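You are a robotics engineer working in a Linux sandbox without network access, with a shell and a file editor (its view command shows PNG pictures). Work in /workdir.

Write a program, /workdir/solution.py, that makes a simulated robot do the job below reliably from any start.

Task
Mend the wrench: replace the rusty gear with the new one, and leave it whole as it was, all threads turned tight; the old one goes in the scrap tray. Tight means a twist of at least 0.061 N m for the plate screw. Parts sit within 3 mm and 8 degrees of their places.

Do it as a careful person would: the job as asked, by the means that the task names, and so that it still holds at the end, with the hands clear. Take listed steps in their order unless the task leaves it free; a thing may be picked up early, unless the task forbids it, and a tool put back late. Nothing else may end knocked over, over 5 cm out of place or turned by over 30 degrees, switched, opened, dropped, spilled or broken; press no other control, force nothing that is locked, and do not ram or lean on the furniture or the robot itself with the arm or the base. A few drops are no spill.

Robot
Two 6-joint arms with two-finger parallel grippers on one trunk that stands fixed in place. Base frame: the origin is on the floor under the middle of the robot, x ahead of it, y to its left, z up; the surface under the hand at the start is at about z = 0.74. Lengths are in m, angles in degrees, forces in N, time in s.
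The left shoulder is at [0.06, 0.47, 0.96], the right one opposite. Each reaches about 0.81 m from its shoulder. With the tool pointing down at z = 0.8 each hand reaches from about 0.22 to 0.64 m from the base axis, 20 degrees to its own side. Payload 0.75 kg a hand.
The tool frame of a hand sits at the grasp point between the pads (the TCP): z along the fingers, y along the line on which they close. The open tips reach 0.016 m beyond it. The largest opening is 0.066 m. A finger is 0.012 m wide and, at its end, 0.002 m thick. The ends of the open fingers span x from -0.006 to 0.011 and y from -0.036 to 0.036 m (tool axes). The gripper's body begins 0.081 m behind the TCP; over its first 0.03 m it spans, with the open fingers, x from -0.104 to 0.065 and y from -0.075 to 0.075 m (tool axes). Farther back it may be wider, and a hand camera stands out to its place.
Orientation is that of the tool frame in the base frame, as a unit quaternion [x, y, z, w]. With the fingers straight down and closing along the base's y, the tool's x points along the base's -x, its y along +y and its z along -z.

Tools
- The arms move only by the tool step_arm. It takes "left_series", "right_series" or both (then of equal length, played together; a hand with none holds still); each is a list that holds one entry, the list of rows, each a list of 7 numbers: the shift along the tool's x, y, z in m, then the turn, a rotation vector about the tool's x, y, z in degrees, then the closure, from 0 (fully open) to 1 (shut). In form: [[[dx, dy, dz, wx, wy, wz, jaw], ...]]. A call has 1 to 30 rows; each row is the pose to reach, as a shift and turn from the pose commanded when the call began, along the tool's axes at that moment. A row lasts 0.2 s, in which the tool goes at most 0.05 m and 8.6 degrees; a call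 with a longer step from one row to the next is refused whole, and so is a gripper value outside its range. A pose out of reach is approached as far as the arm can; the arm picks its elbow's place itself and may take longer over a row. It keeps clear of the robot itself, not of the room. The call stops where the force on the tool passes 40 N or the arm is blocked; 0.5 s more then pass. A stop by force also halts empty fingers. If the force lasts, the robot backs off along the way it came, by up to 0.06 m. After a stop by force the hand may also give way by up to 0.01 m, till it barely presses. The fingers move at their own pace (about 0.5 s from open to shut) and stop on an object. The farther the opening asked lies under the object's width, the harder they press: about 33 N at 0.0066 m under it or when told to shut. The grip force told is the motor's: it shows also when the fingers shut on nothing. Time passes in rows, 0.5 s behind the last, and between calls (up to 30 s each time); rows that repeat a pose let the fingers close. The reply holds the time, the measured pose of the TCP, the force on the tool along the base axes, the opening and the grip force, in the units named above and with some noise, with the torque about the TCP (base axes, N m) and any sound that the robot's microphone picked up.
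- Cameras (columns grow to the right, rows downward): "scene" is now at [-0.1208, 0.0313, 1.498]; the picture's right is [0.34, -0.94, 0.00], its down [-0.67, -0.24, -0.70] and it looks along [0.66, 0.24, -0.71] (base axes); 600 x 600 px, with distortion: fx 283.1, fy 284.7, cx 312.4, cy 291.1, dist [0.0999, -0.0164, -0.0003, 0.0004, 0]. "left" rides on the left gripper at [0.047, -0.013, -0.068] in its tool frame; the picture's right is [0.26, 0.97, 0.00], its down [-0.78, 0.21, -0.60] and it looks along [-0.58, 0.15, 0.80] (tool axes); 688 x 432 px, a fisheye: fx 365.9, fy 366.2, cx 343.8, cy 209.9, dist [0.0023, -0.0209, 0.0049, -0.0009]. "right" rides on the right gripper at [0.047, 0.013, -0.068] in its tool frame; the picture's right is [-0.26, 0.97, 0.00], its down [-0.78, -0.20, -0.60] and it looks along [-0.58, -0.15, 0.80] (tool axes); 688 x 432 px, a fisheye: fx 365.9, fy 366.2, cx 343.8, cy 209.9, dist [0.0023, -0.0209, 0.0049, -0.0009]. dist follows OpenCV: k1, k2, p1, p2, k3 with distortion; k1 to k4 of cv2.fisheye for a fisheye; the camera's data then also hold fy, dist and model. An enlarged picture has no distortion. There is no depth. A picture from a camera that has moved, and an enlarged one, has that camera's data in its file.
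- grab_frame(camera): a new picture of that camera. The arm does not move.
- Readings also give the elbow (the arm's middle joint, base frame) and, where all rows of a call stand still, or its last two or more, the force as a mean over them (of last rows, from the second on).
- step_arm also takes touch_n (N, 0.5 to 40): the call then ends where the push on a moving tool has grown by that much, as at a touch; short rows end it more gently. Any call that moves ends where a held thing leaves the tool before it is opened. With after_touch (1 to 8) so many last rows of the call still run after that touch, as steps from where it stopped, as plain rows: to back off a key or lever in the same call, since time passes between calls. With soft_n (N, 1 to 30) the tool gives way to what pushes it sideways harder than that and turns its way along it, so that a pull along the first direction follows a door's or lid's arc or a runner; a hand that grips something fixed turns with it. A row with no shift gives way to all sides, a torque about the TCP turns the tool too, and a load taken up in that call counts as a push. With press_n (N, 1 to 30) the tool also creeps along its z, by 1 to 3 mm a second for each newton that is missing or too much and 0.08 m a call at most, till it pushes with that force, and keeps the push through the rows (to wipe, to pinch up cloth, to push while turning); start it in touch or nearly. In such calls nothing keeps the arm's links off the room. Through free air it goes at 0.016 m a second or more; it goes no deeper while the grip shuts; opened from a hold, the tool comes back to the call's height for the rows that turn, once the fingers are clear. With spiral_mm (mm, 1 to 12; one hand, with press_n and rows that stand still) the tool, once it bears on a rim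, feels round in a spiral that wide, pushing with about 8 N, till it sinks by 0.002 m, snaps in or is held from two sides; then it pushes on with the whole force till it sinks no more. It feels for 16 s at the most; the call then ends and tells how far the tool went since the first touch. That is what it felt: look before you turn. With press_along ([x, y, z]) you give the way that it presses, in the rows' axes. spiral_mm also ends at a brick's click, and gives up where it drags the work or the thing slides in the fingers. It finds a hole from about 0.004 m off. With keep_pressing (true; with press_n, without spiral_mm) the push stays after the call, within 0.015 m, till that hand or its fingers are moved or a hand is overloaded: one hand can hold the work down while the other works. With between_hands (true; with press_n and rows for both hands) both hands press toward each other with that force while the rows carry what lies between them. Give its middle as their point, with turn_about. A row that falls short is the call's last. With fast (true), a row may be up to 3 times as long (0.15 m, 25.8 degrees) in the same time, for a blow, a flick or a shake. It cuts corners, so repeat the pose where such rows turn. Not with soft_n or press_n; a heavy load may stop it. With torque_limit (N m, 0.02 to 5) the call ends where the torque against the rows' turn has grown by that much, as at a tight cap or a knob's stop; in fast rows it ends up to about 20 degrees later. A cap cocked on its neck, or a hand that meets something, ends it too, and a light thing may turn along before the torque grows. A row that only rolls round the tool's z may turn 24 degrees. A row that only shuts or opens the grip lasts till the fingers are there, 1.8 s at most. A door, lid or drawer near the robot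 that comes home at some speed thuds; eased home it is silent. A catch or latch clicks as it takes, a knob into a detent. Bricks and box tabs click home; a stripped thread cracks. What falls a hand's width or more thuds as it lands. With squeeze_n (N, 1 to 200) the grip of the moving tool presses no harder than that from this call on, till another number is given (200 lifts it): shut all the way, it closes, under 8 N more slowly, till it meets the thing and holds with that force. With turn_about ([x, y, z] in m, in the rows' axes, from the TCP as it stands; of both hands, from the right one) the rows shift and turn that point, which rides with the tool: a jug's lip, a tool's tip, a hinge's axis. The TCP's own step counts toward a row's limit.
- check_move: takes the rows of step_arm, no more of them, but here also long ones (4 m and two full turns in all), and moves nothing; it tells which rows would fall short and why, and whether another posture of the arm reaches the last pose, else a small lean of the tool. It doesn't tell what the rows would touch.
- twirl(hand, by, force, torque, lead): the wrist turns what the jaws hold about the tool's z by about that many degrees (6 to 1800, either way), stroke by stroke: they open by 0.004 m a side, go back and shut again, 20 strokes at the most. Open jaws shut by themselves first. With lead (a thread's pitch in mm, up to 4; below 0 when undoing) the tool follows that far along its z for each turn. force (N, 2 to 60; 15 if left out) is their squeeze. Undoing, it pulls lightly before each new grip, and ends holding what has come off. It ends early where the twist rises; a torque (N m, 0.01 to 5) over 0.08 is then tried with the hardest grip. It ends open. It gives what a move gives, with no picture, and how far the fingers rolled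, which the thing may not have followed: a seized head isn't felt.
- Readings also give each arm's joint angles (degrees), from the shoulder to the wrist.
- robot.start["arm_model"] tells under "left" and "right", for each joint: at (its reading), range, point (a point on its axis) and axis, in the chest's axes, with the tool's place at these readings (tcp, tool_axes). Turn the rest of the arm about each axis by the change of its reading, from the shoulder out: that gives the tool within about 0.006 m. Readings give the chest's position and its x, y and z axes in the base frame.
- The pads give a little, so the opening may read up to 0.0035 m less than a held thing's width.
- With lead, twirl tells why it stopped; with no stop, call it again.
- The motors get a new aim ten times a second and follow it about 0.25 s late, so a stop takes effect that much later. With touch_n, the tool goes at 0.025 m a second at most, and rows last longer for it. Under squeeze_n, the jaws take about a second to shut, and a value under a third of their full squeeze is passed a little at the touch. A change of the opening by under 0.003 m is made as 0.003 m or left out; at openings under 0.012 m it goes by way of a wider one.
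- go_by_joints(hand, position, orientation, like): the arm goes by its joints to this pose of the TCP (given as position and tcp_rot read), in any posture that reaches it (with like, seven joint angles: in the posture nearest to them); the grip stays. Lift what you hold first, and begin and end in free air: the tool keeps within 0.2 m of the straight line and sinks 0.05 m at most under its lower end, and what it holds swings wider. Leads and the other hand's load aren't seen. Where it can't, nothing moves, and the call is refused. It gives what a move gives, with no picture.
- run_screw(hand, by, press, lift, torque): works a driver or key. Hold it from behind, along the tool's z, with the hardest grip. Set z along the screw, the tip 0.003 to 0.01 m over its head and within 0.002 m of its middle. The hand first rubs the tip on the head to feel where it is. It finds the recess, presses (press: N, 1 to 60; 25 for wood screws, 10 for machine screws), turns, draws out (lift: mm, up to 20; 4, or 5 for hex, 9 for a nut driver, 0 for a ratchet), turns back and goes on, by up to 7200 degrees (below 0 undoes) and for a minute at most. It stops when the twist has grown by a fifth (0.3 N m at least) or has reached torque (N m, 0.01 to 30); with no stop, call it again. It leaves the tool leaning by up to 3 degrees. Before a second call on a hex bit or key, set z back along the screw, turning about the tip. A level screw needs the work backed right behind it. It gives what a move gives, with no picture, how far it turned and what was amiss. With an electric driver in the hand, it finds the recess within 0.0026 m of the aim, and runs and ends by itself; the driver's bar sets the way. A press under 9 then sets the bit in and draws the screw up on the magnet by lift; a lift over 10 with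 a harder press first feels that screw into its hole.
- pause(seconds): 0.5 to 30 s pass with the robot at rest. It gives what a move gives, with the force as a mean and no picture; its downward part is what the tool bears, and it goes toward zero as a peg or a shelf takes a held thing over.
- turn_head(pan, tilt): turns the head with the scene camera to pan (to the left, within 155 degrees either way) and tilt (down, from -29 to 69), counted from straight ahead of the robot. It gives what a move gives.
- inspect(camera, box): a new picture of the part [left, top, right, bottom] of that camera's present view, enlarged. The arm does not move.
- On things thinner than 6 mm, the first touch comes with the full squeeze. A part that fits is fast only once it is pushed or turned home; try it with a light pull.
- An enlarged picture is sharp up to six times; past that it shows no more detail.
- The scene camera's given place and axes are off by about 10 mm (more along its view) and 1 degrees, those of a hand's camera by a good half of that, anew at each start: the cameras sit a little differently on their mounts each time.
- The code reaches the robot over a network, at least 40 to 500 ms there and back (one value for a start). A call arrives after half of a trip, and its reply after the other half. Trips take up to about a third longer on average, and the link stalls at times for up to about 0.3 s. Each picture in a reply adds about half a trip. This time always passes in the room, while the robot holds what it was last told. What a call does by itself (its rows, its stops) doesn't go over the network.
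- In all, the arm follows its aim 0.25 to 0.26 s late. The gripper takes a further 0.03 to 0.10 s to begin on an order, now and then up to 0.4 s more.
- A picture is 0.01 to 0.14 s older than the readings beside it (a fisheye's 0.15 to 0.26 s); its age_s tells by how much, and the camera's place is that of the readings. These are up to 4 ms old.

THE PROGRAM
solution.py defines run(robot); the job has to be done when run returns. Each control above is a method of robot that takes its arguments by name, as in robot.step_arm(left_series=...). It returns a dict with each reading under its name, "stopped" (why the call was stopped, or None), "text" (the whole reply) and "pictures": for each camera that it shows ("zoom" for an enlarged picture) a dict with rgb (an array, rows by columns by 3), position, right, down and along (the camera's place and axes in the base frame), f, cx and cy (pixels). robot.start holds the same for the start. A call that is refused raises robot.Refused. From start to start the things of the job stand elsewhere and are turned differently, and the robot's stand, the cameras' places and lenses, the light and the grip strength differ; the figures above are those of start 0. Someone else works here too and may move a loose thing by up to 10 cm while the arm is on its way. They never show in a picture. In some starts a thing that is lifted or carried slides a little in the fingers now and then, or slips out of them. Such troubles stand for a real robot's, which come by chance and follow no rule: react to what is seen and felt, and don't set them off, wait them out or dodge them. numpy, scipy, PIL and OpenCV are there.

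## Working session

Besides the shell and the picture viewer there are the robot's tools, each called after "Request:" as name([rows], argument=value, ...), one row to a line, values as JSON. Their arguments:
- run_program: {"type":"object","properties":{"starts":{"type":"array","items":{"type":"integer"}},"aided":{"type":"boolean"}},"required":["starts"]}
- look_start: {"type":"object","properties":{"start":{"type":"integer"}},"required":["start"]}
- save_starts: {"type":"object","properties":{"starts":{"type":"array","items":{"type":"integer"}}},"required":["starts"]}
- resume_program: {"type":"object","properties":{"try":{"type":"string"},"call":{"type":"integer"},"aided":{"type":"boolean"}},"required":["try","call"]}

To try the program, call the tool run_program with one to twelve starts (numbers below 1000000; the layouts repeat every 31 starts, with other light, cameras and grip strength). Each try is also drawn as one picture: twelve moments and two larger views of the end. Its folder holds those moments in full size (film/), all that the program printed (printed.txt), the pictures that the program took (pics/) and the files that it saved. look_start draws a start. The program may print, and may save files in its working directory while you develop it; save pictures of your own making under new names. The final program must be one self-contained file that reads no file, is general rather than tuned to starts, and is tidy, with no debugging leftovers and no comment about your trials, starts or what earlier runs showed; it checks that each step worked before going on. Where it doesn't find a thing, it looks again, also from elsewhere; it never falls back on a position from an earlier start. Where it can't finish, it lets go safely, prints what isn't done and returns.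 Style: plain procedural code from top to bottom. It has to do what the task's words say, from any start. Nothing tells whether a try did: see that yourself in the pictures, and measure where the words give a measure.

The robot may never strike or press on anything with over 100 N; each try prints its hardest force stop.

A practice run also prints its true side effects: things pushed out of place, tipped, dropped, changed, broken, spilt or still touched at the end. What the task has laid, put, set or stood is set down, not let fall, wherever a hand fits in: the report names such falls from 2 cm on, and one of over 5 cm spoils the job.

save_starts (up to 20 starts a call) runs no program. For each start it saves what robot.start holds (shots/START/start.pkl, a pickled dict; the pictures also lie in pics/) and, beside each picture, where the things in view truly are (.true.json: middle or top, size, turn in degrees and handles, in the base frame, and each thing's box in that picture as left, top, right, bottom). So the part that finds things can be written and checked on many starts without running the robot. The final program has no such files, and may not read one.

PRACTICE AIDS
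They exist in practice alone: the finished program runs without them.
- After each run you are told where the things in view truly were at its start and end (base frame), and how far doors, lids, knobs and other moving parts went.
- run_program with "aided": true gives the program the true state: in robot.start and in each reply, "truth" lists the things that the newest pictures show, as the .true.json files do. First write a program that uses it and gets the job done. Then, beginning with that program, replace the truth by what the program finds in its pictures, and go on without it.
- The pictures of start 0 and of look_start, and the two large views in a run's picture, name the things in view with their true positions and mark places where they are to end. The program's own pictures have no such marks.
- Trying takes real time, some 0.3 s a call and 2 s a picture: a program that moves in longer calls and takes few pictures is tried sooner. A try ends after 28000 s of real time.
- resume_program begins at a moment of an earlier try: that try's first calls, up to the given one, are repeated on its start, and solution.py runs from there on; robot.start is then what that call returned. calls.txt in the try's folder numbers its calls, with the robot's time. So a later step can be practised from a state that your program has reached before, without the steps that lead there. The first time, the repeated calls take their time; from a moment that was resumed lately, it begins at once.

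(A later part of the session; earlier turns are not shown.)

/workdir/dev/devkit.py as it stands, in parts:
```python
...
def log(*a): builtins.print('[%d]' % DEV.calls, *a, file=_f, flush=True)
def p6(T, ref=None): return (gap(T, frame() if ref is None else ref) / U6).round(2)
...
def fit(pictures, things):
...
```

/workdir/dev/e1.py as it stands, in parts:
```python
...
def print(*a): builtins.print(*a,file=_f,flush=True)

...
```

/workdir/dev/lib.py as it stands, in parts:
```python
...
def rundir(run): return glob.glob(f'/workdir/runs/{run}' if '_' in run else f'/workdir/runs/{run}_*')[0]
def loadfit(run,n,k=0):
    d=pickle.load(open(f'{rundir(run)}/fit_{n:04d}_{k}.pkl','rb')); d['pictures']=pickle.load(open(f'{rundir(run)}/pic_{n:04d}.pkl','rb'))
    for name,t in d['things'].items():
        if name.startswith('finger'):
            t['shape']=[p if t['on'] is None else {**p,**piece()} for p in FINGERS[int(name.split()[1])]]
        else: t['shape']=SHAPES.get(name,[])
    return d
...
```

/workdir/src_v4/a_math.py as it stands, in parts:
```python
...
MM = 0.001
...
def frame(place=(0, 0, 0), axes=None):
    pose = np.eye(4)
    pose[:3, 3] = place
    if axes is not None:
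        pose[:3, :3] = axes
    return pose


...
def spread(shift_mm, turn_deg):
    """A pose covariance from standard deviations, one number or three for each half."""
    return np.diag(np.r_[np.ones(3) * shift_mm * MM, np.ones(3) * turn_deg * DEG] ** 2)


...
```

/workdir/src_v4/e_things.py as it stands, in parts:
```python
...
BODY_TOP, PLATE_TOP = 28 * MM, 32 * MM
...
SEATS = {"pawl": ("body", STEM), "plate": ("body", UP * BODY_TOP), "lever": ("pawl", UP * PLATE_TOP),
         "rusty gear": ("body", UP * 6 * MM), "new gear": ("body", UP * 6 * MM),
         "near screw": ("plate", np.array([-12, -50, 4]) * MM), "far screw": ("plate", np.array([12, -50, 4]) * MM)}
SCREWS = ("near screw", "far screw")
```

View /workdir/pics/m.png

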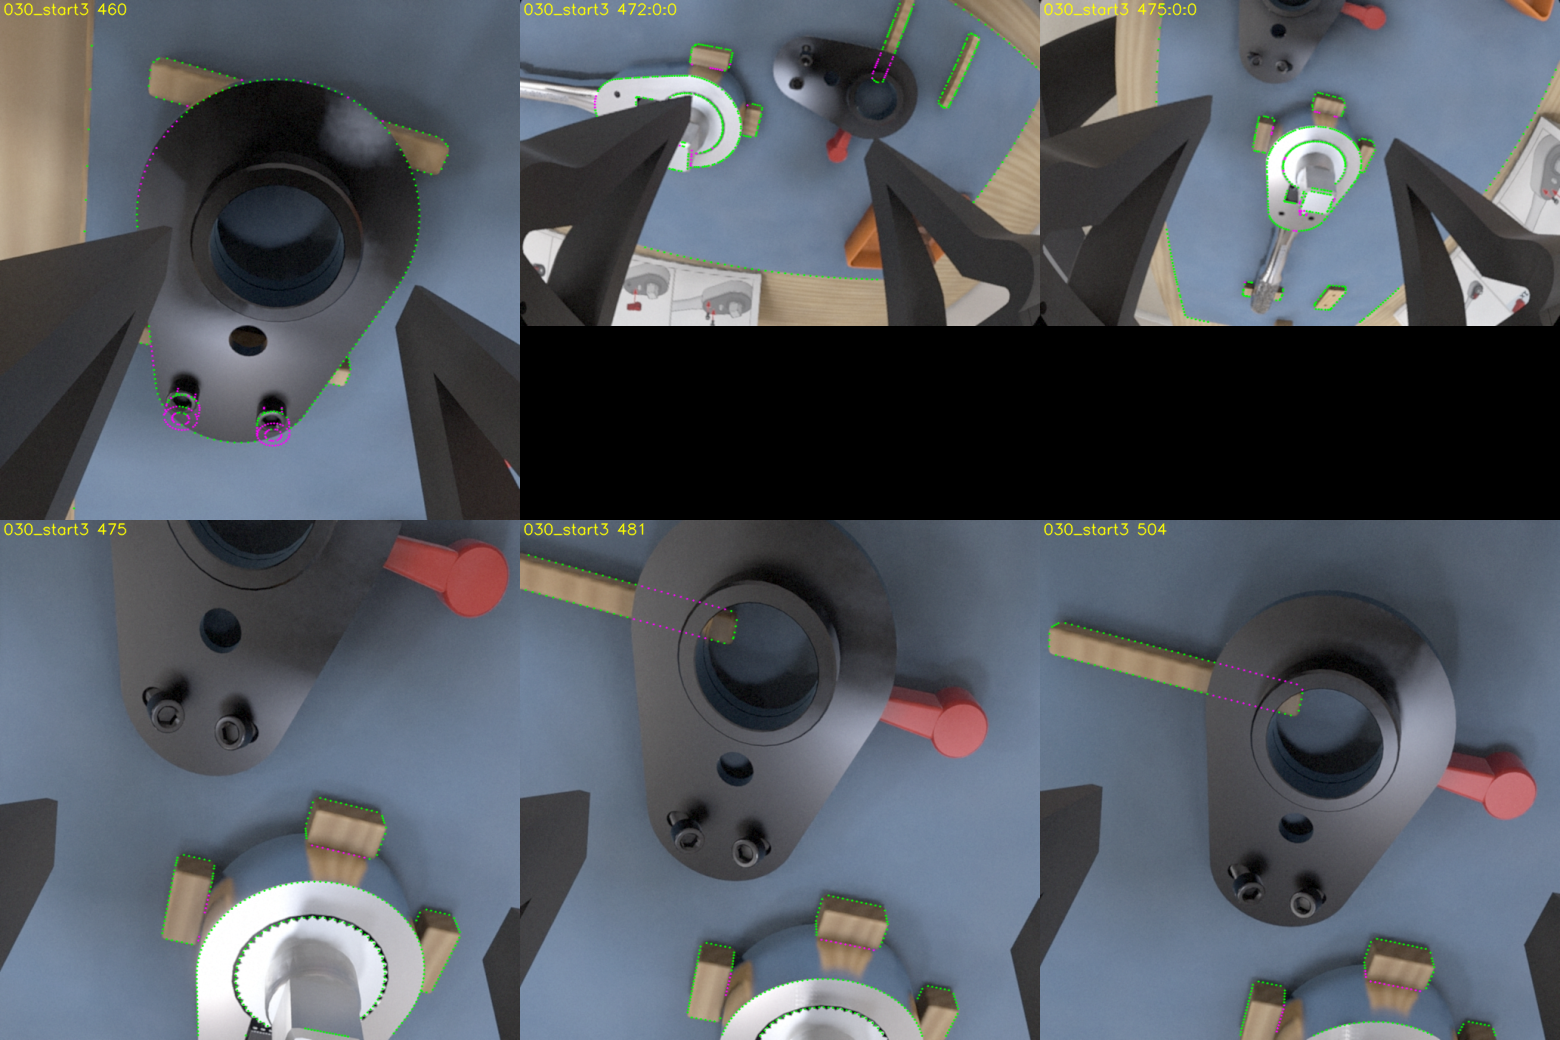

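```bash
cd /workdir && cat > dev/strokes.py <<'E'
import sys,re
L=open(f'/workdir/runs/{sys.argv[1]}/log.txt').read().split('\n')
sel=sys.argv[2] if len(sys.argv)>2 else ''
cur=None
for i,l in enumerate(L):
    m=re.match(r'\[(\d+)\] >> stroke (\w+) screw (\S+)',l)
    if m: cur=[int(m[1]),m[2],m[3]]; last=''; pre=''; fmax=0
    if cur:
        f=re.search(r' F \[(.*?)\]',l)
        if f: fmax=max(fmax,float(f[1].split(',')[2]))
        if ' steer ' in l: pre=re.search(r'miss (\[.*?\])',l)[1]
        if ' roll ' in l: last=l
        if '<< stroke' in l:
            n=int(l[1:l.index(']')]); z=re.search(r'tool \[(.*?)\]',last); T=re.search(r' T \[(.*?)\] w (\S+)',last); F=re.search(r' F \[(.*?)\]',last)
            tr=L[i+1].split('truth')[1] if 'truth' in L[i+1] else ''
            tr=[t for t in tr.split(';') if t.strip() and (('(-' in t)==(cur[1]=='near'))]
            if sel=='' or (sel=='-')==(cur[2][0]=='-'):
                print(cur[0],n-cur[0],cur[1],cur[2],pre,'z',z and z[1].split()[2],'Fz',F and F[1].split(',')[2],'max',fmax,'Tz',T and T[1].split(',')[2],'w',T and T[2],l.split('stroke')[1][:26],*[t.replace('plate screw','') for t in tr])
            cur=None
    if 'identify' in l and 'screw' in l: print(l[:170])
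E
python3 dev/strokes.py 030_start1 +; python3 dev/strokes.py 030_start5 + | tail -26
```

```text
[285] identify near screw True 34 guesses 2.9s [2 1 0 3] [56. 30. 12.  1.] [-12.13 -49.84   8.91  -0.76   0.13   0.92] 75%/159
[285] identify far screw True 34 guesses 3.1s [1 2 3 0] [59. 51. 14. 10.] [ 11.99 -50.01   8.86  -0.27   1.44   0.42] 76%/160
[489] identify near screw True 34 guesses 3.0s [2 1 0 3] [53. 28. 15.  1.] [-12.12 -49.78   9.04   0.26  -0.55  -0.01] 73%/159
[489] identify far screw True 34 guesses 3.1s [2 1 3 0] [63. 62. 18. 15.] [ 11.9  -49.65   8.98  -0.54   0.07   0.41] 78%/163
489 11 near 255 [0.  0.5 0. ] z 48.76 Fz  6.3 max 6.3 Tz  0.11 w 0.007  (True, None)   (-12 -49 24) y-114 t0
501 10 near 255 [-0.7  1.   0.1] z 49.08 Fz  4.9 max 4.9 Tz  0.06 w 0.0072  (True, None)   (-12 -50 24) y-3 t0
512 9 near 255 [ 0.6 -0.6 -0.8] z 49.55 Fz  2.6 max 2.6 Tz  0.12 w 0.0072  (True, None)   (-13 -49 23) y96 t0
522 9 near 255 [ 0.2 -0.7  1.6] z 47.98 Fz  3.7 max 3.7 Tz  -0.11 w 0.0069  (True, 'stopped in row 6    (-13 -49 23) y12 t0
532 9 near 255 [ 1.3 -0.5  0.6] z 48.45 Fz  4.0 max 4.0 Tz  0.14 w 0.007  (True, None)   (-13 -49 22) y125 t0
542 8 near 255 [ 0.  -0.9 -0.4] z 49.26 Fz  6.8 max 6.8 Tz  0.07 w 0.0072  (True, None)   (-13 -49 22) y-129 t0
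551 9 near 255 [ 0.3 -0.6  1.8] z 47.87 Fz  4.9 max 4.9 Tz  0.11 w 0.007  (True, None)   (-13 -49 21) y-27 t0
561 7 near 255 [ 0.1 -0.6  0.2] z 48.9 Fz  3.5 max 3.5 Tz  0.06 w 0.0067  (True, None)   (-13 -49 21) y79 t0
569 10 near 255 [-0.1  0.3  0.9] z 48.06 Fz  2.7 max 2.7 Tz  0.12 w 0.007  (True, None)   (-12 -49 20) y-174 t0
580 9 near 255 [0.1 0.  0.1] z 49.94 Fz  -1.0 max 2.44 Tz  -0.01 w 0.0067  (True, 'stopped in row 7    (-12 -49 20) y114 t0
590 11 near 255 [-0.5 -0.2 -0.3] z 50.17 Fz  0.4 max 2.7 Tz  0.1 w 0.0035  (False, None)   (-13 -49 20) y112 t0
602 7 near 255 [ 0.4 -0.6 -0.1] z 50.08 Fz  2.5 max 2.5 Tz  -0.02 w 0.0064  (True, 'stopped in row 4    (-13 -49 20) y112 t0
610 8 near 255 [ 0.8 -0.9  1.8] z 48.01 Fz  0.4 max 2.69 Tz  -0.09 w 0.007  (True, 'stopped in row 2    (-13 -49 20) y112 t0
619 10 near 80 [-0.4  0.5  1.7] z 47.88 Fz  0.6 max 2.56 Tz  0.16 w 0.0067  (True, None)   (-12 -49 20) y112 t0
630 11 near 80 [-0.2  0.4  0.2] z 49.99 Fz  2.3 max 2.94 Tz  0.21 w 0.0062  (True, None)   (-13 -49 20) y111 t0
642 8 near 80 [ 1.  -1.1  1.4] z 48.79 Fz  1.1 max 2.98 Tz  0.16 w 0.0067  (True, None)   (-13 -49 20) y111 t0
651 12 near 80 [-0.5 -0.9  1.4] z 48.3 Fz  1.0 max 2.43 Tz  0.15 w 0.0067  (True, None)   (-13 -49 20) y111 t0
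664 11 near 80 [-0.7  0.6 -0.2] z 49.98 Fz  4.1 max 4.1 Tz  0.23 w 0.0064  (True, None)   (-12 -49 20) y110 t0
676 10 far 255 [-0.1 -0.7  0.4] z 48.13 Fz  4.6 max 4.6 Tz  0.12 w 0.0069  (True, None)   (11 -49 24) y-107 t0
687 10 far 255 [0.6 0.1 1.7] z 47.96 Fz  1.2 max 2.73 Tz  -0.15 w 0.007  (True, 'stopped in row 10   (11 -49 24) y89 t0
698 12 far 255 [-0.6  0.4 -0.1] z 49.06 Fz  4.1 max 4.1 Tz  0.14 w 0.0069  (True, None)   (12 -49 23) y-161 t0
711 7 far 255 [ 0.  -0.4  0.1] z 49.16 Fz  3.5 max 3.5 Tz  0.12 w 0.0069  (True, None)   (12 -49 23) y-48 t0
719 7 far 255 [ 0.7 -0.4  0.8] z 48.55 Fz  2.1 max 2.32 Tz  0.13 w 0.0072  (True, None)   (12 -49 22) y65 t0
727 13 far 255 [-0.8  0.2  0.3] z 48.55 Fz  2.5 max 2.59 Tz  0.14 w 0.0072  (True, None)   (12 -49 22) y169 t0
741 11 far 255 [-0.4  0.4  1.8] z 47.93 Fz  7.3 max 7.3 Tz  0.08 w 0.007  (True, None)   (12 -50 21) y-88 t0
753 7 far 255 [-0.  -0.4  0.3] z 48.84 Fz  5.3 max 5.3 Tz  0.14 w 0.0067  (True, None)   (12 -49 20) y18 t0
761 10 far 255 [-0.1  0.2  0.4] z 48.84 Fz  7.2 max 7.2 Tz  0.11 w 0.0067  (True, None)   (12 -49 20) y137 t0
772 9 far 255 [ 0.  -0.2  0.3] z 49.19 Fz  2.2 max 2.2 Tz  -0.11 w 0.0067  (True, 'stopped in row 9    (12 -49 20) y126 t0
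782 10 far 255 [0.2 0.4 1.3] z 48.41 Fz  -1.3 max 3.13 Tz  -0.11 w 0.0067  (True, 'stopped in row 4    (12 -49 20) y126 t0
793 12 far 80 [-0.1 -0.1  1.3] z 48.46 Fz  -0.4 max 2.76 Tz  0.27 w 0.0072  (True, None)   (12 -49 20) y125 t0
806 8 far 80 [-0.8 -0.1 -0.4] z 49.95 Fz  2.4 max 2.86 Tz  0.25 w 0.0067  (True, None)   (12 -49 20) y120 t0
815 10 far 80 [-1.2  0.8  0.1] z 49.88 Fz  4.1 max 4.1 Tz  0.23 w 0.0066  (True, None)   (12 -49 20) y118 t0
826 13 far 80 [0.5 0.6 1. ] z 48.97 Fz  0.4 max 2.89 Tz  0.18 w 0.007  (True, None)   (12 -49 20) y118 t0
840 10 far 80 [-0.2  0.3  0.3] z 49.28 Fz  0.9 max 2.84 Tz  0.22 w 0.007  (True, None)   (12 -49 20) y118 t0
[858] identify near screw True 34 guesses 2.9s [1 0 2 8] [ 45.  43.   1. -10.] [-12.52 -49.89   4.28  -1.79   2.06   0.09] 68%/156
[858] identify far screw True 34 guesses 3.2s [0 1 2 8] [ 60.  58.  -9. -10.] [ 11.68 -49.57   4.18  -0.29  -1.31  -0.3 ] 77%/161
583 9 near 255 [ 0.4 -0.7  1. ] z 48.53 Fz  5.5 max 5.5 Tz  0.06 w 0.0067  (True, None)   (-12 -49 20) y145 t0
593 8 near 255 [-0.3  0.2  0.6] z 49.15 Fz  0.6 max 2.45 Tz  -0.15 w 0.0067  (True, 'stopped in row 7    (-12 -50 20) y129 t0
602 9 near 255 [ 0.7  0.2 -0.2] z 50.59 Fz  1.3 max 2.45 Tz  -0.03 w 0.0064  (True, 'stopped in row 4    (-12 -49 20) y123 t0
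612 8 near 80 [1.  0.  1.1] z 48.47 Fz  4.2 max 4.2 Tz  0.18 w 0.007  (True, None)   (-12 -49 20) y122 t0
621 11 near 80 [ 1.2 -0.5  1.2] z 48.6 Fz  0.6 max 3.14 Tz  0.21 w 0.007  (True, None)   (-12 -49 20) y122 t0
633 7 near 80 [ 0.9 -0.6  1.4] z 48.56 Fz  0.0 max 2.17 Tz  0.19 w 0.007  (True, None)   (-12 -49 20) y122 t0
641 9 near 80 [ 0.5 -0.3 -0.3] z 50.37 Fz  1.1 max 2.49 Tz  0.28 w 0.0064  (True, None)   (-12 -49 20) y120 t0
651 10 near 80 [ 0.7 -0.6  1.3] z 48.37 Fz  1.2 max 2.95 Tz  0.16 w 0.0067  (True, None)   (-12 -49 20) y120 t0
662 11 far 255 [ 0.3 -0.1  0.8] z 48.61 Fz  2.5 max 2.78 Tz  0.06 w 0.007  (True, None)   (12 -49 24) y-108 t0
674 10 far 255 [ 0.5 -0.6  1.4] z 48.41 Fz  3.0 max 3.13 Tz  0.1 w 0.007  (True, None)   (12 -49 24) y13 t0
685 10 far 255 [-0.4 -0.6  1.3] z 48.49 Fz  5.0 max 6.45 Tz  0.09 w 0.007  (True, None)   (12 -49 23) y137 t0
696 8 far 255 [-0.2 -0.1 -0.1] z 49.38 Fz  4.1 max 4.1 Tz  0.07 w 0.007  (True, None)   (12 -50 23) y-107 t0
705 9 far 255 [ 0.4 -0.4  1.1] z 48.39 Fz  2.8 max 2.8 Tz  0.06 w 0.007  (True, None)   (12 -49 22) y12 t0
715 12 far 255 [-0.6  0.2 -0.1] z 48.7 Fz  6.5 max 6.5 Tz  0.12 w 0.0072  (True, None)   (12 -50 22) y118 t0
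728 8 far 255 [-0.4 -0.8  1.3] z 48.3 Fz  8.4 max 8.4 Tz  0.09 w 0.007  (True, None)   (12 -50 21) y-141 t0
737 9 far 255 [ 0.5 -1.1  1.3] z 48.6 Fz  5.3 max 5.3 Tz  0.13 w 0.0067  (True, None)   (12 -49 20) y-33 t0
747 10 far 255 [ 1.1 -0.8  1.2] z 48.46 Fz  -0.2 max 2.32 Tz  0.14 w 0.0072  (True, None)   (12 -49 20) y118 t0
758 8 far 255 [ 0.   0.  -0.4] z 49.84 Fz  0.3 max 2.13 Tz  -0.14 w 0.007  (True, 'stopped in row 4    (12 -49 20) y118 t0
767 11 far 255 [-0.1 -0.2  1.3] z 48.51 Fz  -0.2 max 2.63 Tz  -0.12 w 0.007  (True, 'stopped in row 5    (12 -49 20) y118 t0
779 12 far 80 [0.7 0.1 1.5] z 48.66 Fz  0.2 max 2.67 Tz  0.26 w 0.0067  (True, None)   (12 -49 20) y118 t0
792 11 far 80 [-0.7  0.   0.7] z 48.98 Fz  0.6 max 2.59 Tz  0.18 w 0.0067  (True, None)   (12 -49 20) y117 t0
804 9 far 80 [ 0.7 -0.3  0. ] z 48.7 Fz  2.2 max 2.4 Tz  0.19 w 0.0067  (True, None)   (12 -49 20) y117 t0
814 11 far 80 [0.2 1.1 1.2] z 48.46 Fz  0.9 max 3.16 Tz  0.14 w 0.0067  (True, None)   (12 -49 20) y117 t0
826 10 far 80 [ 0.5 -0.9  1.2] z 48.58 Fz  0.4 max 3.67 Tz  0.18 w 0.0067  (True, None)   (12 -49 20) y116 t0
[844] identify near screw True 34 guesses 3.1s [0 1 2 8] [ 50.  48. -11. -21.] [-12.63 -49.78   4.36  -0.32  -0.84   0.61] 72%/154
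[844] identify far screw True 34 guesses 3.4s [1 0 2 9] [ 49.  47. -15. -23.] [ 11.24 -49.71   4.36   0.01   0.89   0.61] 70%/162
```

```bash
cd /workdir && python3 dev/strokes.py 030_start2 - ; python3 dev/strokes.py 030_start5 - | head -14
```

```text
75 11 near -255 [ 0.4 -1.   0.3] z 49.91 Fz  0.8 max 3.35 Tz  -0.13 w 0.0068  (True, None)
86 7 near -255 [ 0.5 -1.  -0.3] z 50.55 Fz  7.9 max 7.9 Tz  -0.13 w 0.0072  (True, None)
93 11 near -255 [-0.1  0.4  0.9] z 49.24 Fz  5.9 max 5.9 Tz  -0.11 w 0.0072  (True, None)
104 7 near -255 [ 1.1 -0.6 -0.4] z 50.68 Fz  5.5 max 5.5 Tz  -0.12 w 0.0069  (True, None)
111 8 near -255 [0.3 0.4 0.6] z 49.07 Fz  7.4 max 7.4 Tz  -0.11 w 0.0068  (True, None)
119 6 near -255 [ 0.4 -0.9 -0.2] z 50.11 Fz  6.5 max 6.5 Tz  -0.09 w 0.007  (True, None)
125 11 near -255 [ 1.3 -0.4  0.1] z 50.17 Fz  6.0 max 6.0 Tz  -0.1 w 0.0072  (True, None)
136 8 near -255 [0.7 0.1 1.1] z 49.28 Fz  6.5 max 6.5 Tz  -0.11 w 0.0072  (True, None)
144 10 near -255 [-0.2 -0.1  0.8] z 49.17 Fz  6.1 max 6.1 Tz  -0.08 w 0.0068  (True, None)
154 8 near -255 [0.6 0.  1.2] z 51.69 Fz  4.5 max 4.5 Tz  -0.1 w 0.007  (True, None)
162 11 near -255 [-0.   0.1  1. ] z 48.79 Fz  2.5 max 2.58 Tz  -0.11 w 0.0072  (True, None)
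173 9 near -255 [ 1.2 -0.7  0.6] z 49.01 Fz  6.9 max 6.9 Tz  -0.11 w 0.0066  (True, None)
182 13 far -255 [ 0.4 -0.9  1. ] z 49.3 Fz  6.9 max 6.9 Tz  -0.13 w 0.0068  (True, None)
195 8 far -255 [ 1.  -0.8  1. ] z 49.11 Fz  7.1 max 7.1 Tz  -0.12 w 0.007  (True, None)
203 12 far -255 [0.1 0.3 0.9] z 49.28 Fz  5.8 max 5.8 Tz  -0.07 w 0.0072  (True, None)
215 7 far -255 [ 0.2 -0.8  0.9] z 48.93 Fz  7.7 max 7.7 Tz  -0.15 w 0.0072  (True, None)
222 10 far -255 [ 0.9 -0.2 -0. ] z 49.99 Fz  5.8 max 5.8 Tz  -0.12 w 0.0068  (True, None)
232 8 far -255 [ 1.  -0.4 -0.4] z 50.38 Fz  0.2 max 1.63 Tz  -0.06 w 0.0069  (True, None)
240 8 far -255 [ 0.   1.1 -0.2] z 50.19 Fz  3.1 max 3.1 Tz  -0.11 w 0.007  (True, None)
248 9 far -255 [ 0.9 -0.6 -0.3] z 50.18 Fz  6.3 max 6.3 Tz  -0.1 w 0.0072  (True, None)
257 10 far -255 [-0.1  0.4  0.8] z 49.26 Fz  5.1 max 5.71 Tz  -0.09 w 0.0072  (True, None)
267 9 far -255 [1.3 0.3 1. ] z 48.48 Fz  7.7 max 7.7 Tz  -0.11 w 0.0068  (True, None)
276 12 far -255 [-0.3  0.2  0.9] z 48.89 Fz  4.0 max 4.0 Tz  -0.07 w 0.0072  (True, None)
288 8 far -255 [ 0.7 -0.3  1. ] z 49.03 Fz  2.0 max 3.15 Tz  -0.12 w 0.0072  (True, None)
[303] identify near screw False 34 guesses 3.0s [27 26 14 15] [21. 19. 13. 11.] [-12.2  -43.31  10.05 -38.4   -2.66  -3.47] 49%/221
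[303] identify far screw True 34 guesses 3.2s [2 3 0 7] [63.  6.  5. -3.] [ 13.35 -48.99   7.54  -0.97   3.24   0.46] 78%/161
303 12 near -255 [0.9 0.8 1.8] z 48.43 Fz  3.1 max 7.15 Tz  -0.1 w 0.0068  (True, None)
315 8 near -255 [-1.2  0.6 -5.7] z 65.95 Fz  -0.7 max 9.49 Tz  0.08 w 0.0157  (False, None)
323 1 near -255  z 55.38 Fz  10.8 max 10.8 Tz  0.0 w 0.0156  (False, None)
324 3 near -255  z 48.2 Fz  1.5 max 7.5 Tz  0.06 w 0.0  (False, 'stopped in row 1
327 11 near -255 [-0.8  0.3  1.5] z 48.32 Fz  4.1 max 4.95 Tz  -0.06 w 0.0068  (True, None)
338 11 near -255 [-0.3  0.5  1.1] z 48.23 Fz  6.7 max 6.7 Tz  -0.06 w 0.0069  (True, None)
349 9 near -255 [ 1.1 -0.6  0.1] z 49.23 Fz  7.9 max 7.9 Tz  -0.1 w 0.0072  (True, None)
358 9 near -255 [ 0.2 -0.4  0.7] z 49.09 Fz  6.5 max 6.5 Tz  -0.07 w 0.0072  (True, None)
367 9 near -255 [0.1 0.3 0.4] z 49.38 Fz  5.7 max 5.7 Tz  -0.12 w 0.0068  (True, None)
376 9 near -255 [ 0.2 -0.4 -0.4] z 50.1 Fz  7.4 max 7.4 Tz  -0.12 w 0.007  (True, None)
385 14 near -255 [ 1.3 -0.4 -0.3] z 49.72 Fz  6.8 max 6.8 Tz  -0.11 w 0.007  (True, None)
399 10 near -255 [-0.4  0.7  1.3] z 49.09 Fz  1.2 max 1.76 Tz  -0.13 w 0.0072  (True, None)
409 9 near -255 [ 0.7 -0.6  1.5] z 48.15 Fz  3.2 max 3.2 Tz  -0.07 w 0.0072  (True, None)
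418 12 near -255 [ 0.2 -0.5  1.8] z 47.8 Fz  5.8 max 5.8 Tz  -0.09 w 0.0072  (True, None)
430 8 near -255 [-0.2  0.7  0.9] z 48.88 Fz  5.7 max 5.7 Tz  -0.11 w 0.0068  (True, None)
438 11 far -255 [ 1.2 -0.8  1.6] z 48.11 Fz  7.1 max 7.1 Tz  -0.14 w 0.0068  (True, None)
449 10 far -255 [ 0.2 -0.3  1.5] z 48.27 Fz  3.2 max 3.5 Tz  -0.09 w 0.0069  (True, None)
459 8 far -255 [0.2 0.8 0.9] z 48.18 Fz  4.2 max 4.2 Tz  -0.13 w 0.0072  (True, None)
467 10 far -255 [ 0.9 -0.3  1.4] z 48.47 Fz  1.5 max 3.72 Tz  -0.07 w 0.0072  (True, None)
477 11 far -255 [-0.4  0.6  1.3] z 49.17 Fz  2.0 max 3.12 Tz  -0.1 w 0.0072  (True, None)
[495] identify near screw True 34 guesses 3.3s [2 1 0 8] [44. 43.  9. -7.] [-11.58 -49.77   8.94  -0.97   0.92  -0.09] 68%/155
[495] identify far screw True 34 guesses 3.1s [2 3 1 0] [52. 14.  4.  2.] [ 12.54 -49.19   8.87   0.01   1.19  -0.59] 72%/162
69 11 near -255 [-0.3  0.3 -0.4] z 50.31 Fz  10.1 max 10.1 Tz  -0.15 w 0.0064  (True, None)
80 10 near -255 [ 1.2 -0.3  1.5] z 48.61 Fz  7.2 max 7.2 Tz  -0.06 w 0.007  (True, None)
90 9 near -255 [-0.6  0.6  0.7] z 49.22 Fz  7.4 max 7.4 Tz  -0.09 w 0.0072  (True, None)
99 9 near -255 [ 0.5 -0.5 -0.3] z 50.18 Fz  5.1 max 5.1 Tz  -0.07 w 0.007  (True, None)
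108 8 near -255 [ 0.9 -1.   1.5] z 48.64 Fz  5.2 max 5.2 Tz  -0.04 w 0.0067  (True, None)
116 9 near -255 [ 0.8 -1.2  1.5] z 48.52 Fz  7.2 max 7.2 Tz  -0.13 w 0.007  (True, None)
125 9 near -255 [ 0.3 -0.1 -0.5] z 50.49 Fz  4.5 max 4.5 Tz  -0.11 w 0.007  (True, None)
134 7 near -255 [ 0.8 -1.1  1.6] z 48.52 Fz  6.4 max 6.4 Tz  -0.12 w 0.0072  (True, None)
141 8 near -255 [ 0.7 -1.   1.6] z 48.48 Fz  7.4 max 7.4 Tz  -0.11 w 0.007  (True, None)
149 15 near -255 [-0.1  0.2  0.9] z 48.23 Fz  7.5 max 7.5 Tz  -0.08 w 0.0067  (True, None)
164 10 near -255 [ 0.3 -0.4  0. ] z 49.47 Fz  2.7 max 2.7 Tz  -0.1 w 0.007  (True, None)
174 7 near -255 [ 0.3 -0.1  0.6] z 48.9 Fz  3.2 max 3.2 Tz  -0.1 w 0.0072  (True, None)
181 11 far -255 [ 0.  -0.6  0.4] z 49.52 Fz  7.5 max 7.5 Tz  -0.11 w 0.0067  (True, None)
192 9 far -255 [ 1.2 -0.7  1.4] z 48.53 Fz  9.5 max 9.5 Tz  -0.13 w 0.007  (True, None)
```

```bash
cd /workdir && for r in 010 011 012 013 014 015 016 017 018 019 020 025 026 027; do for d in runs/${r}_*; do echo "$d: $(grep -c 'screw' $d/log.txt 2>/dev/null)"; done; done; grep -h "screw" runs/020_start3/log.txt | tail -32 | cut -c1-260; ls runs/030_start1/pics | tail -5; python3 -c "
import json,glob
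f=sorted(glob.glob('/workdir/shots/0/pics/*.true.json'))[0]; d=json.load(open(f)); print(json.dumps(d)[:1500])"
```

```text
runs/010_start3: 5
runs/011_start3: 8
runs/012_start3: 54
runs/013_start3: 0
runs/014_start3: 4
runs/015_start3: 2
runs/016_start3: 32
runs/017_start3: 64
runs/018_start3: 16
runs/019_start3: 0
runs/020_start3: 92
runs/025_start6: 0
runs/026_start2: 0
runs/026_start6: 0
runs/027_start2: 0
runs/027_start6: 0
[500]    truth plate screw [0.402, 0.043, 0.787] 2.0 40 [0.778, 0.797]
[500]    truth plate screw [0.428, 0.037, 0.787] -107.0 42 [0.777, 0.798]
[506]    truth plate screw [0.401, 0.043, 0.787] 2.0 40 [0.778, 0.797]
[506]    truth plate screw [0.428, 0.037, 0.787] -107.0 42 [0.777, 0.798]
[516] fit 0.3s cam [-0.15 -0.2  -0.08 -0.01  0.13 -0.01] board 93%/159 body 30%/19 plate 4%/198 rusty gear 100%/47 near screw 10%/13
[519] fit 0.1s cam [-0.2  -0.35 -0.03 -0.02  0.17  0.  ] board 96%/162 plate 4%/191 near screw 0%/13
[522] fit 0.1s cam [ 0.71 -0.35  0.05 -0.09 -0.12 -0.06] board 93%/138 body 90%/50 plate 5%/210 rusty gear 70%/20 near screw 0%/12
[525] fit 0.1s cam [ 0.8  -0.03  0.16  0.08 -0.03  0.01] board 91%/230 body 54%/108 plate 7%/202 rusty gear 48%/45 near screw 0%/12
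[621]    truth plate screw [0.402, 0.043, 0.787] 2.0 40 [0.778, 0.797]
[621]    truth plate screw [0.428, 0.037, 0.787] -106.0 40 [0.777, 0.798]
[627]    truth plate screw [0.402, 0.043, 0.787] 2.0 40 [0.778, 0.797]
[627]    truth plate screw [0.428, 0.037, 0.787] -106.0 40 [0.777, 0.798]
[633]    truth plate screw [0.402, 0.043, 0.787] 2.0 40 [0.778, 0.797]
[633]    truth plate screw [0.428, 0.037, 0.787] -106.0 40 [0.777, 0.798]
[639]    truth plate screw [0.402, 0.043, 0.787] 2.0 40 [0.778, 0.797]
[639]    truth plate screw [0.428, 0.037, 0.787] -106.0 40 [0.777, 0.798]
[645]    truth plate screw [0.402, 0.043, 0.787] 2.0 40 [0.778, 0.797]
[645]    truth plate screw [0.428, 0.037, 0.787] -106.0 40 [0.777, 0.798]
[651]    truth plate screw [0.402, 0.043, 0.787] 2.0 40 [0.778, 0.797]
[651]    truth plate screw [0.428, 0.037, 0.787] -106.0 40 [0.777, 0.798]
[657]    truth plate screw [0.402, 0.043, 0.787] 2.0 40 [0.778, 0.797]
[657]    truth plate screw [0.428, 0.037, 0.787] -106.0 40 [0.777, 0.798]
[659]    truth plate screw [0.402, 0.043, 0.787] 2.0 40 [0.778, 0.797]
[659]    truth plate screw [0.428, 0.037, 0.787] -106.0 40 [0.777, 0.798]
[663]    truth plate screw [0.402, 0.043, 0.787] 2.0 40 [0.778, 0.797]
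[663]    truth plate screw [0.428, 0.037, 0.787] -106.0 40 [0.777, 0.798]
[667]    truth plate screw [0.402, 0.043, 0.787] 2.0 40 [0.778, 0.797]
[667]    truth plate screw [0.428, 0.037, 0.787] -106.0 40 [0.777, 0.798]
[672] fit 0.2s cam [-0.17 -0.23  0.08 -0.02  0.11  0.01] board 94%/160 body 100%/57 plate 6%/171 near screw 10%/12
[675] fit 0.2s cam [-0.2   0.11 -0.12  0.04  0.12 -0.  ] board 96%/153 body 89%/105 plate 4%/180 near screw 0%/12
[678] fit 0.4s cam [ 0.43 -0.65  0.01 -0.14 -0.05 -0.02] board 92%/154 body 75%/40 plate 3%/190 rusty gear 88%/25 near screw 0%/26
[681] fit 0.2s cam [ 0.55 -0.03  0.11  0.1  -0.04  0.01] board 92%/233 body 57%/95 plate 5%/200 rusty gear 55%/43 near screw 0%/12
964_scene.png
967_left.json
967_left.png
968_zoom.json
968_zoom.png
{"time_s": 0.0, "things": [{"name": "gear", "centre": [0.333, 0.223, 0.779], "size": [0.043, 0.043, 0.055], "yaw": 147.0, "tilt": 0, "foot_top_z": [0.752, 0.807], "box": [295, -23, 344, 22]}, {"name": "ratchet cover plate", "centre": [0.415, 0.07, 0.786], "size": [0.096, 0.06, 0.012], "yaw": -90.0, "tilt": 0, "foot_top_z": [0.78, 0.792], "box": [103, 28, 202, 103]}, {"name": "plate screw", "centre": [0.403, 0.038, 0.78], "size": [0.008, 0.008, 0.017], "yaw": -90.0, "tilt": 0, "foot_top_z": [0.772, 0.789], "box": [117, 47, 128, 57]}, {"name": "plate screw", "centre": [0.427, 0.038, 0.78], "size": [0.008, 0.008, 0.017], "yaw": -90.0, "tilt": 0, "foot_top_z": [0.772, 0.789], "box": [117, 68, 127, 80]}, {"name": "red reversing lever", "centre": [0.415, 0.05, 0.791], "size": [0.032, 0.014, 0.013], "yaw": -90.0, "tilt": 0, "foot_top_z": [0.784, 0.797], "box": [112, 55, 148, 78]}, {"name": "rusty gear", "centre": [0.415, 0.088, 0.785], "size": [0.043, 0.043, 0.055], "yaw": -90.0, "tilt": 0, "foot_top_z": [0.758, 0.813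], "box": [145, 51, 180, 86]}, {"name": "scrap tray", "top": [0.49, 0.303, 0.756], "size": [0.1, 0.086], "yaw": -90.0}, {"name": "wrench body", "centre": [0.415, -0.031, 0.766], "size": [0.302, 0.064, 0.028], "yaw": -90.0, "tilt": 0, "foot_top_z": [0.752, 0.78], "box": [-23, -20, 217, 133]}, {"name": "yellow t-handle hex key", "centre": [0.47, -0.277, 0.811], "size": [0.076, 0.015, 0.111], "yaw": -90.0, "tilt": 0, "foot_top_z": [0.756, 0.867], "box": [-53, 102, -45, 111
```

```bash
cd /workdir && for r in 016 018; do echo $r; grep -h "screw" runs/${r}_start3/log.txt | cut -c1-140 | grep -v "0.42[0-9]," | head -20; done; cat > dev/t42.py <<'E'
exec(open('/workdir/dev/lib.py').read())
# heights of tight screws and plate before and after
for run,calls in (('030_start1',(21,26,855,858)),('030_start5',(21,26,841,844))):
    fs=sorted(int(f[-8:-4]) for f in glob.glob(rundir(run)+'/pic_*.pkl'))
    for c in [f for f in fs if 14<f<30 or f>838]:
        d=loadfit(run,c); T=d['things']
        if T['plate']['on']!='body': continue
        for n in SCREWS: T[n]['pose']=frame(SEATS[n][1]); T[n]['doubt']=spread([.05,.05,1],0); T[n]['on']='body'; T[n]['pose'][2,3]+=BODY_TOP
        T['body']['pose']=d['result']['body']['pose']; T['plate']['pose']=frame(SEATS['plate'][1]); T['plate']['doubt']=spread([.4,.4,.5],[0,0,.5])
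        r=fit(d['pictures'],T); print(run,c,*[(p6(r[n]['pose'])[2], (np.sqrt(r[n]['doubt'][2,2])/MM).round(2)) for n in (*SCREWS,'plate')])
E
python3 dev/t42.py | sed 's/np.float64//g'
```

```text
016
[349]    truth plate screw [0.323, 0.186, 0.76] 9.0 0 [0.752, 0.769]
[349]    truth plate screw [0.347, 0.186, 0.76] -145.0 0 [0.752, 0.769]
[396]    truth plate screw [0.4, 0.038, 0.787] 13.0 25 [0.778, 0.797]
[410]    truth plate screw [0.403, 0.035, 0.785] -30.0 26 [0.775, 0.795]
[412]    truth plate screw [0.402, 0.039, 0.785] -180.0 0 [0.776, 0.793]
[414]    truth plate screw [0.402, 0.039, 0.784] -130.0 0 [0.775, 0.792]
[416]    truth plate screw [0.402, 0.039, 0.783] -66.0 0 [0.775, 0.792]
[418]    truth plate screw [0.402, 0.039, 0.783] -4.0 0 [0.774, 0.791]
[420]    truth plate screw [0.403, 0.037, 0.783] -61.0 0 [0.774, 0.791]
[422]    truth plate screw [0.402, 0.037, 0.782] -57.0 0 [0.773, 0.79]
[424]    truth plate screw [0.402, 0.038, 0.781] 18.0 0 [0.773, 0.79]
[426]    truth plate screw [0.403, 0.037, 0.781] -65.0 0 [0.772, 0.789]
[428]    truth plate screw [0.402, 0.038, 0.78] 89.0 0 [0.772, 0.789]
[430]    truth plate screw [0.403, 0.038, 0.78] 88.0 0 [0.772, 0.789]
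[432]    truth plate screw [0.402, 0.038, 0.78] 82.0 0 [0.772, 0.789]
[434]    truth plate screw [0.402, 0.038, 0.78] 82.0 0 [0.772, 0.789]
[436]    truth plate screw [0.403, 0.038, 0.78] 81.0 0 [0.772, 0.789]
018
[444] fit 0.4s cam [-0.71  0.19 -0.02 -0.01  0.2   0.02] board 93%/200 body 97%/97 pawl 31%/116 plate 32%/190 rusty gear 1%/61 near screw 8%
[447] fit 0.3s cam [-0.76  0.26 -0.21 -0.02  0.17 -0.01] board 92%/227 body 100%/120 pawl 17%/118 plate 26%/226 rusty gear 17%/64 near screw
[450] fit 0.4s cam [-0.24  0.27  0.16 -0.01 -0.03  0.02] board 74%/268 body 64%/114 pawl 9%/115 plate 49%/237 rusty gear 33%/57 near screw 1
[453] fit 0.2s cam [ 0.01  0.81  0.17  0.3  -0.09  0.08] board 66%/242 body 96%/160 pawl 37%/116 plate 10%/228 rusty gear 47%/40 near screw 
[479]    truth plate screw [0.321, 0.192, 0.76] 2.0 0 [0.752, 0.769]
[479]    truth plate screw [0.345, 0.191, 0.76] -140.0 0 [0.752, 0.769]
[517]    truth plate screw [0.321, 0.192, 0.76] 2.0 0 [0.752, 0.769]
[517]    truth plate screw [0.345, 0.191, 0.76] -140.0 0 [0.752, 0.769]
[532] fit 0.4s cam [-0.21 -0.19 -0.89 -0.13  0.02  0.02] board 92%/171 body 98%/69 pawl 38%/120 plate 50%/192 rusty gear 5%/67 near screw 11
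[535] fit 0.3s cam [-0.52  0.22 -0.24 -0.06  0.11 -0.03] board 90%/216 body 100%/104 pawl 27%/115 plate 31%/226 rusty gear 21%/69 near screw
[538] fit 0.3s cam [ 0.08 -0.13  0.19 -0.01  0.01 -0.02] board 71%/190 body 93%/116 pawl 47%/122 plate 40%/223 rusty gear 2%/36 near screw 1
[541] fit 0.2s cam [0.28 0.48 0.34 0.16 0.08 0.08] board 69%/266 body 81%/168 pawl 44%/114 plate 9%/246 rusty gear 23%/47 near screw 10%/111
[556] fit 0.3s cam [-0.03  0.63  0.3   0.15 -0.02 -0.02] board 86%/168 body 98%/160 pawl 68%/93 plate 0%/185 lever 62%/149 rusty gear 0%/15 
[564] fit 0.2s cam [ 0.02  0.35  0.41  0.11 -0.11  0.  ] board 85%/132 body 96%/146 pawl 80%/17 plate 0%/167 lever 64%/148 rusty gear 17%/46
[577] fit 0.2s cam [-0.09  0.11  0.45  0.08 -0.12  0.  ] board 82%/87 body 97%/115 plate 1%/127 lever 60%/143 rusty gear 52%/50 near screw 1
[591] fit 0.3s cam [-0.16  0.09  0.47  0.08 -0.1   0.04] board 80%/61 body 98%/108 pawl 6%/110 plate 0%/116 lever 10%/120 rusty gear 48%/47 
030_start1 15 ((31.99), (0.24)) ((32.18), (0.22)) ((27.9), (0.21))
030_start1 18 ((31.93), (0.31)) ((32.05), (0.7)) ((27.97), (0.21))
030_start1 21 ((32.08), (0.37)) ((31.86), (0.45)) ((28.04), (0.19))
030_start1 26 ((32.02), (0.33)) ((31.83), (0.4)) ((28.16), (0.2))
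030_start1 855 ((32.16), (0.21)) ((32.41), (0.16)) ((28.65), (0.21))
030_start1 858 ((32.03), (0.18)) ((32.11), (0.19)) ((28.09), (0.19))
030_start1 862 ((31.92), (0.47)) ((32.04), (0.45)) ((28.15), (0.38))
030_start1 866 ((32.0), (1.0)) ((32.0), (1.0)) ((28.43), (0.35))
030_start1 878 ((32.67), (0.35)) ((32.8), (0.43)) ((28.39), (0.28))
030_start1 908 ((30.97), (0.3)) ((31.74), (0.31)) ((28.23), (0.22))
030_start5 15 ((32.31), (0.22)) ((32.2), (0.21)) ((27.66), (0.2))
030_start5 18 ((31.9), (0.28)) ((31.45), (0.3)) ((27.8), (0.2))
030_start5 21 ((32.12), (0.37)) ((31.89), (0.43)) ((27.81), (0.18))
030_start5 26 ((32.21), (0.31)) ((31.98), (0.39)) ((27.96), (0.18))
030_start5 841 ((32.2), (0.19)) ((32.23), (0.15)) ((28.38), (0.2))
030_start5 844 ((32.04), (0.17)) ((32.13), (0.17)) ((27.92), (0.15))
030_start5 848 ((31.94), (0.19)) ((32.19), (0.19)) ((28.1), (0.28))
030_start5 852 ((32.0), (1.0)) ((32.0), (1.0)) ((26.97), (0.26))
030_start5 867 ((32.47), (0.32)) ((32.28), (0.4)) ((28.08), (0.26))
030_start5 899 ((31.78), (0.24)) ((29.46), (0.25)) ((27.89), (0.2))
```

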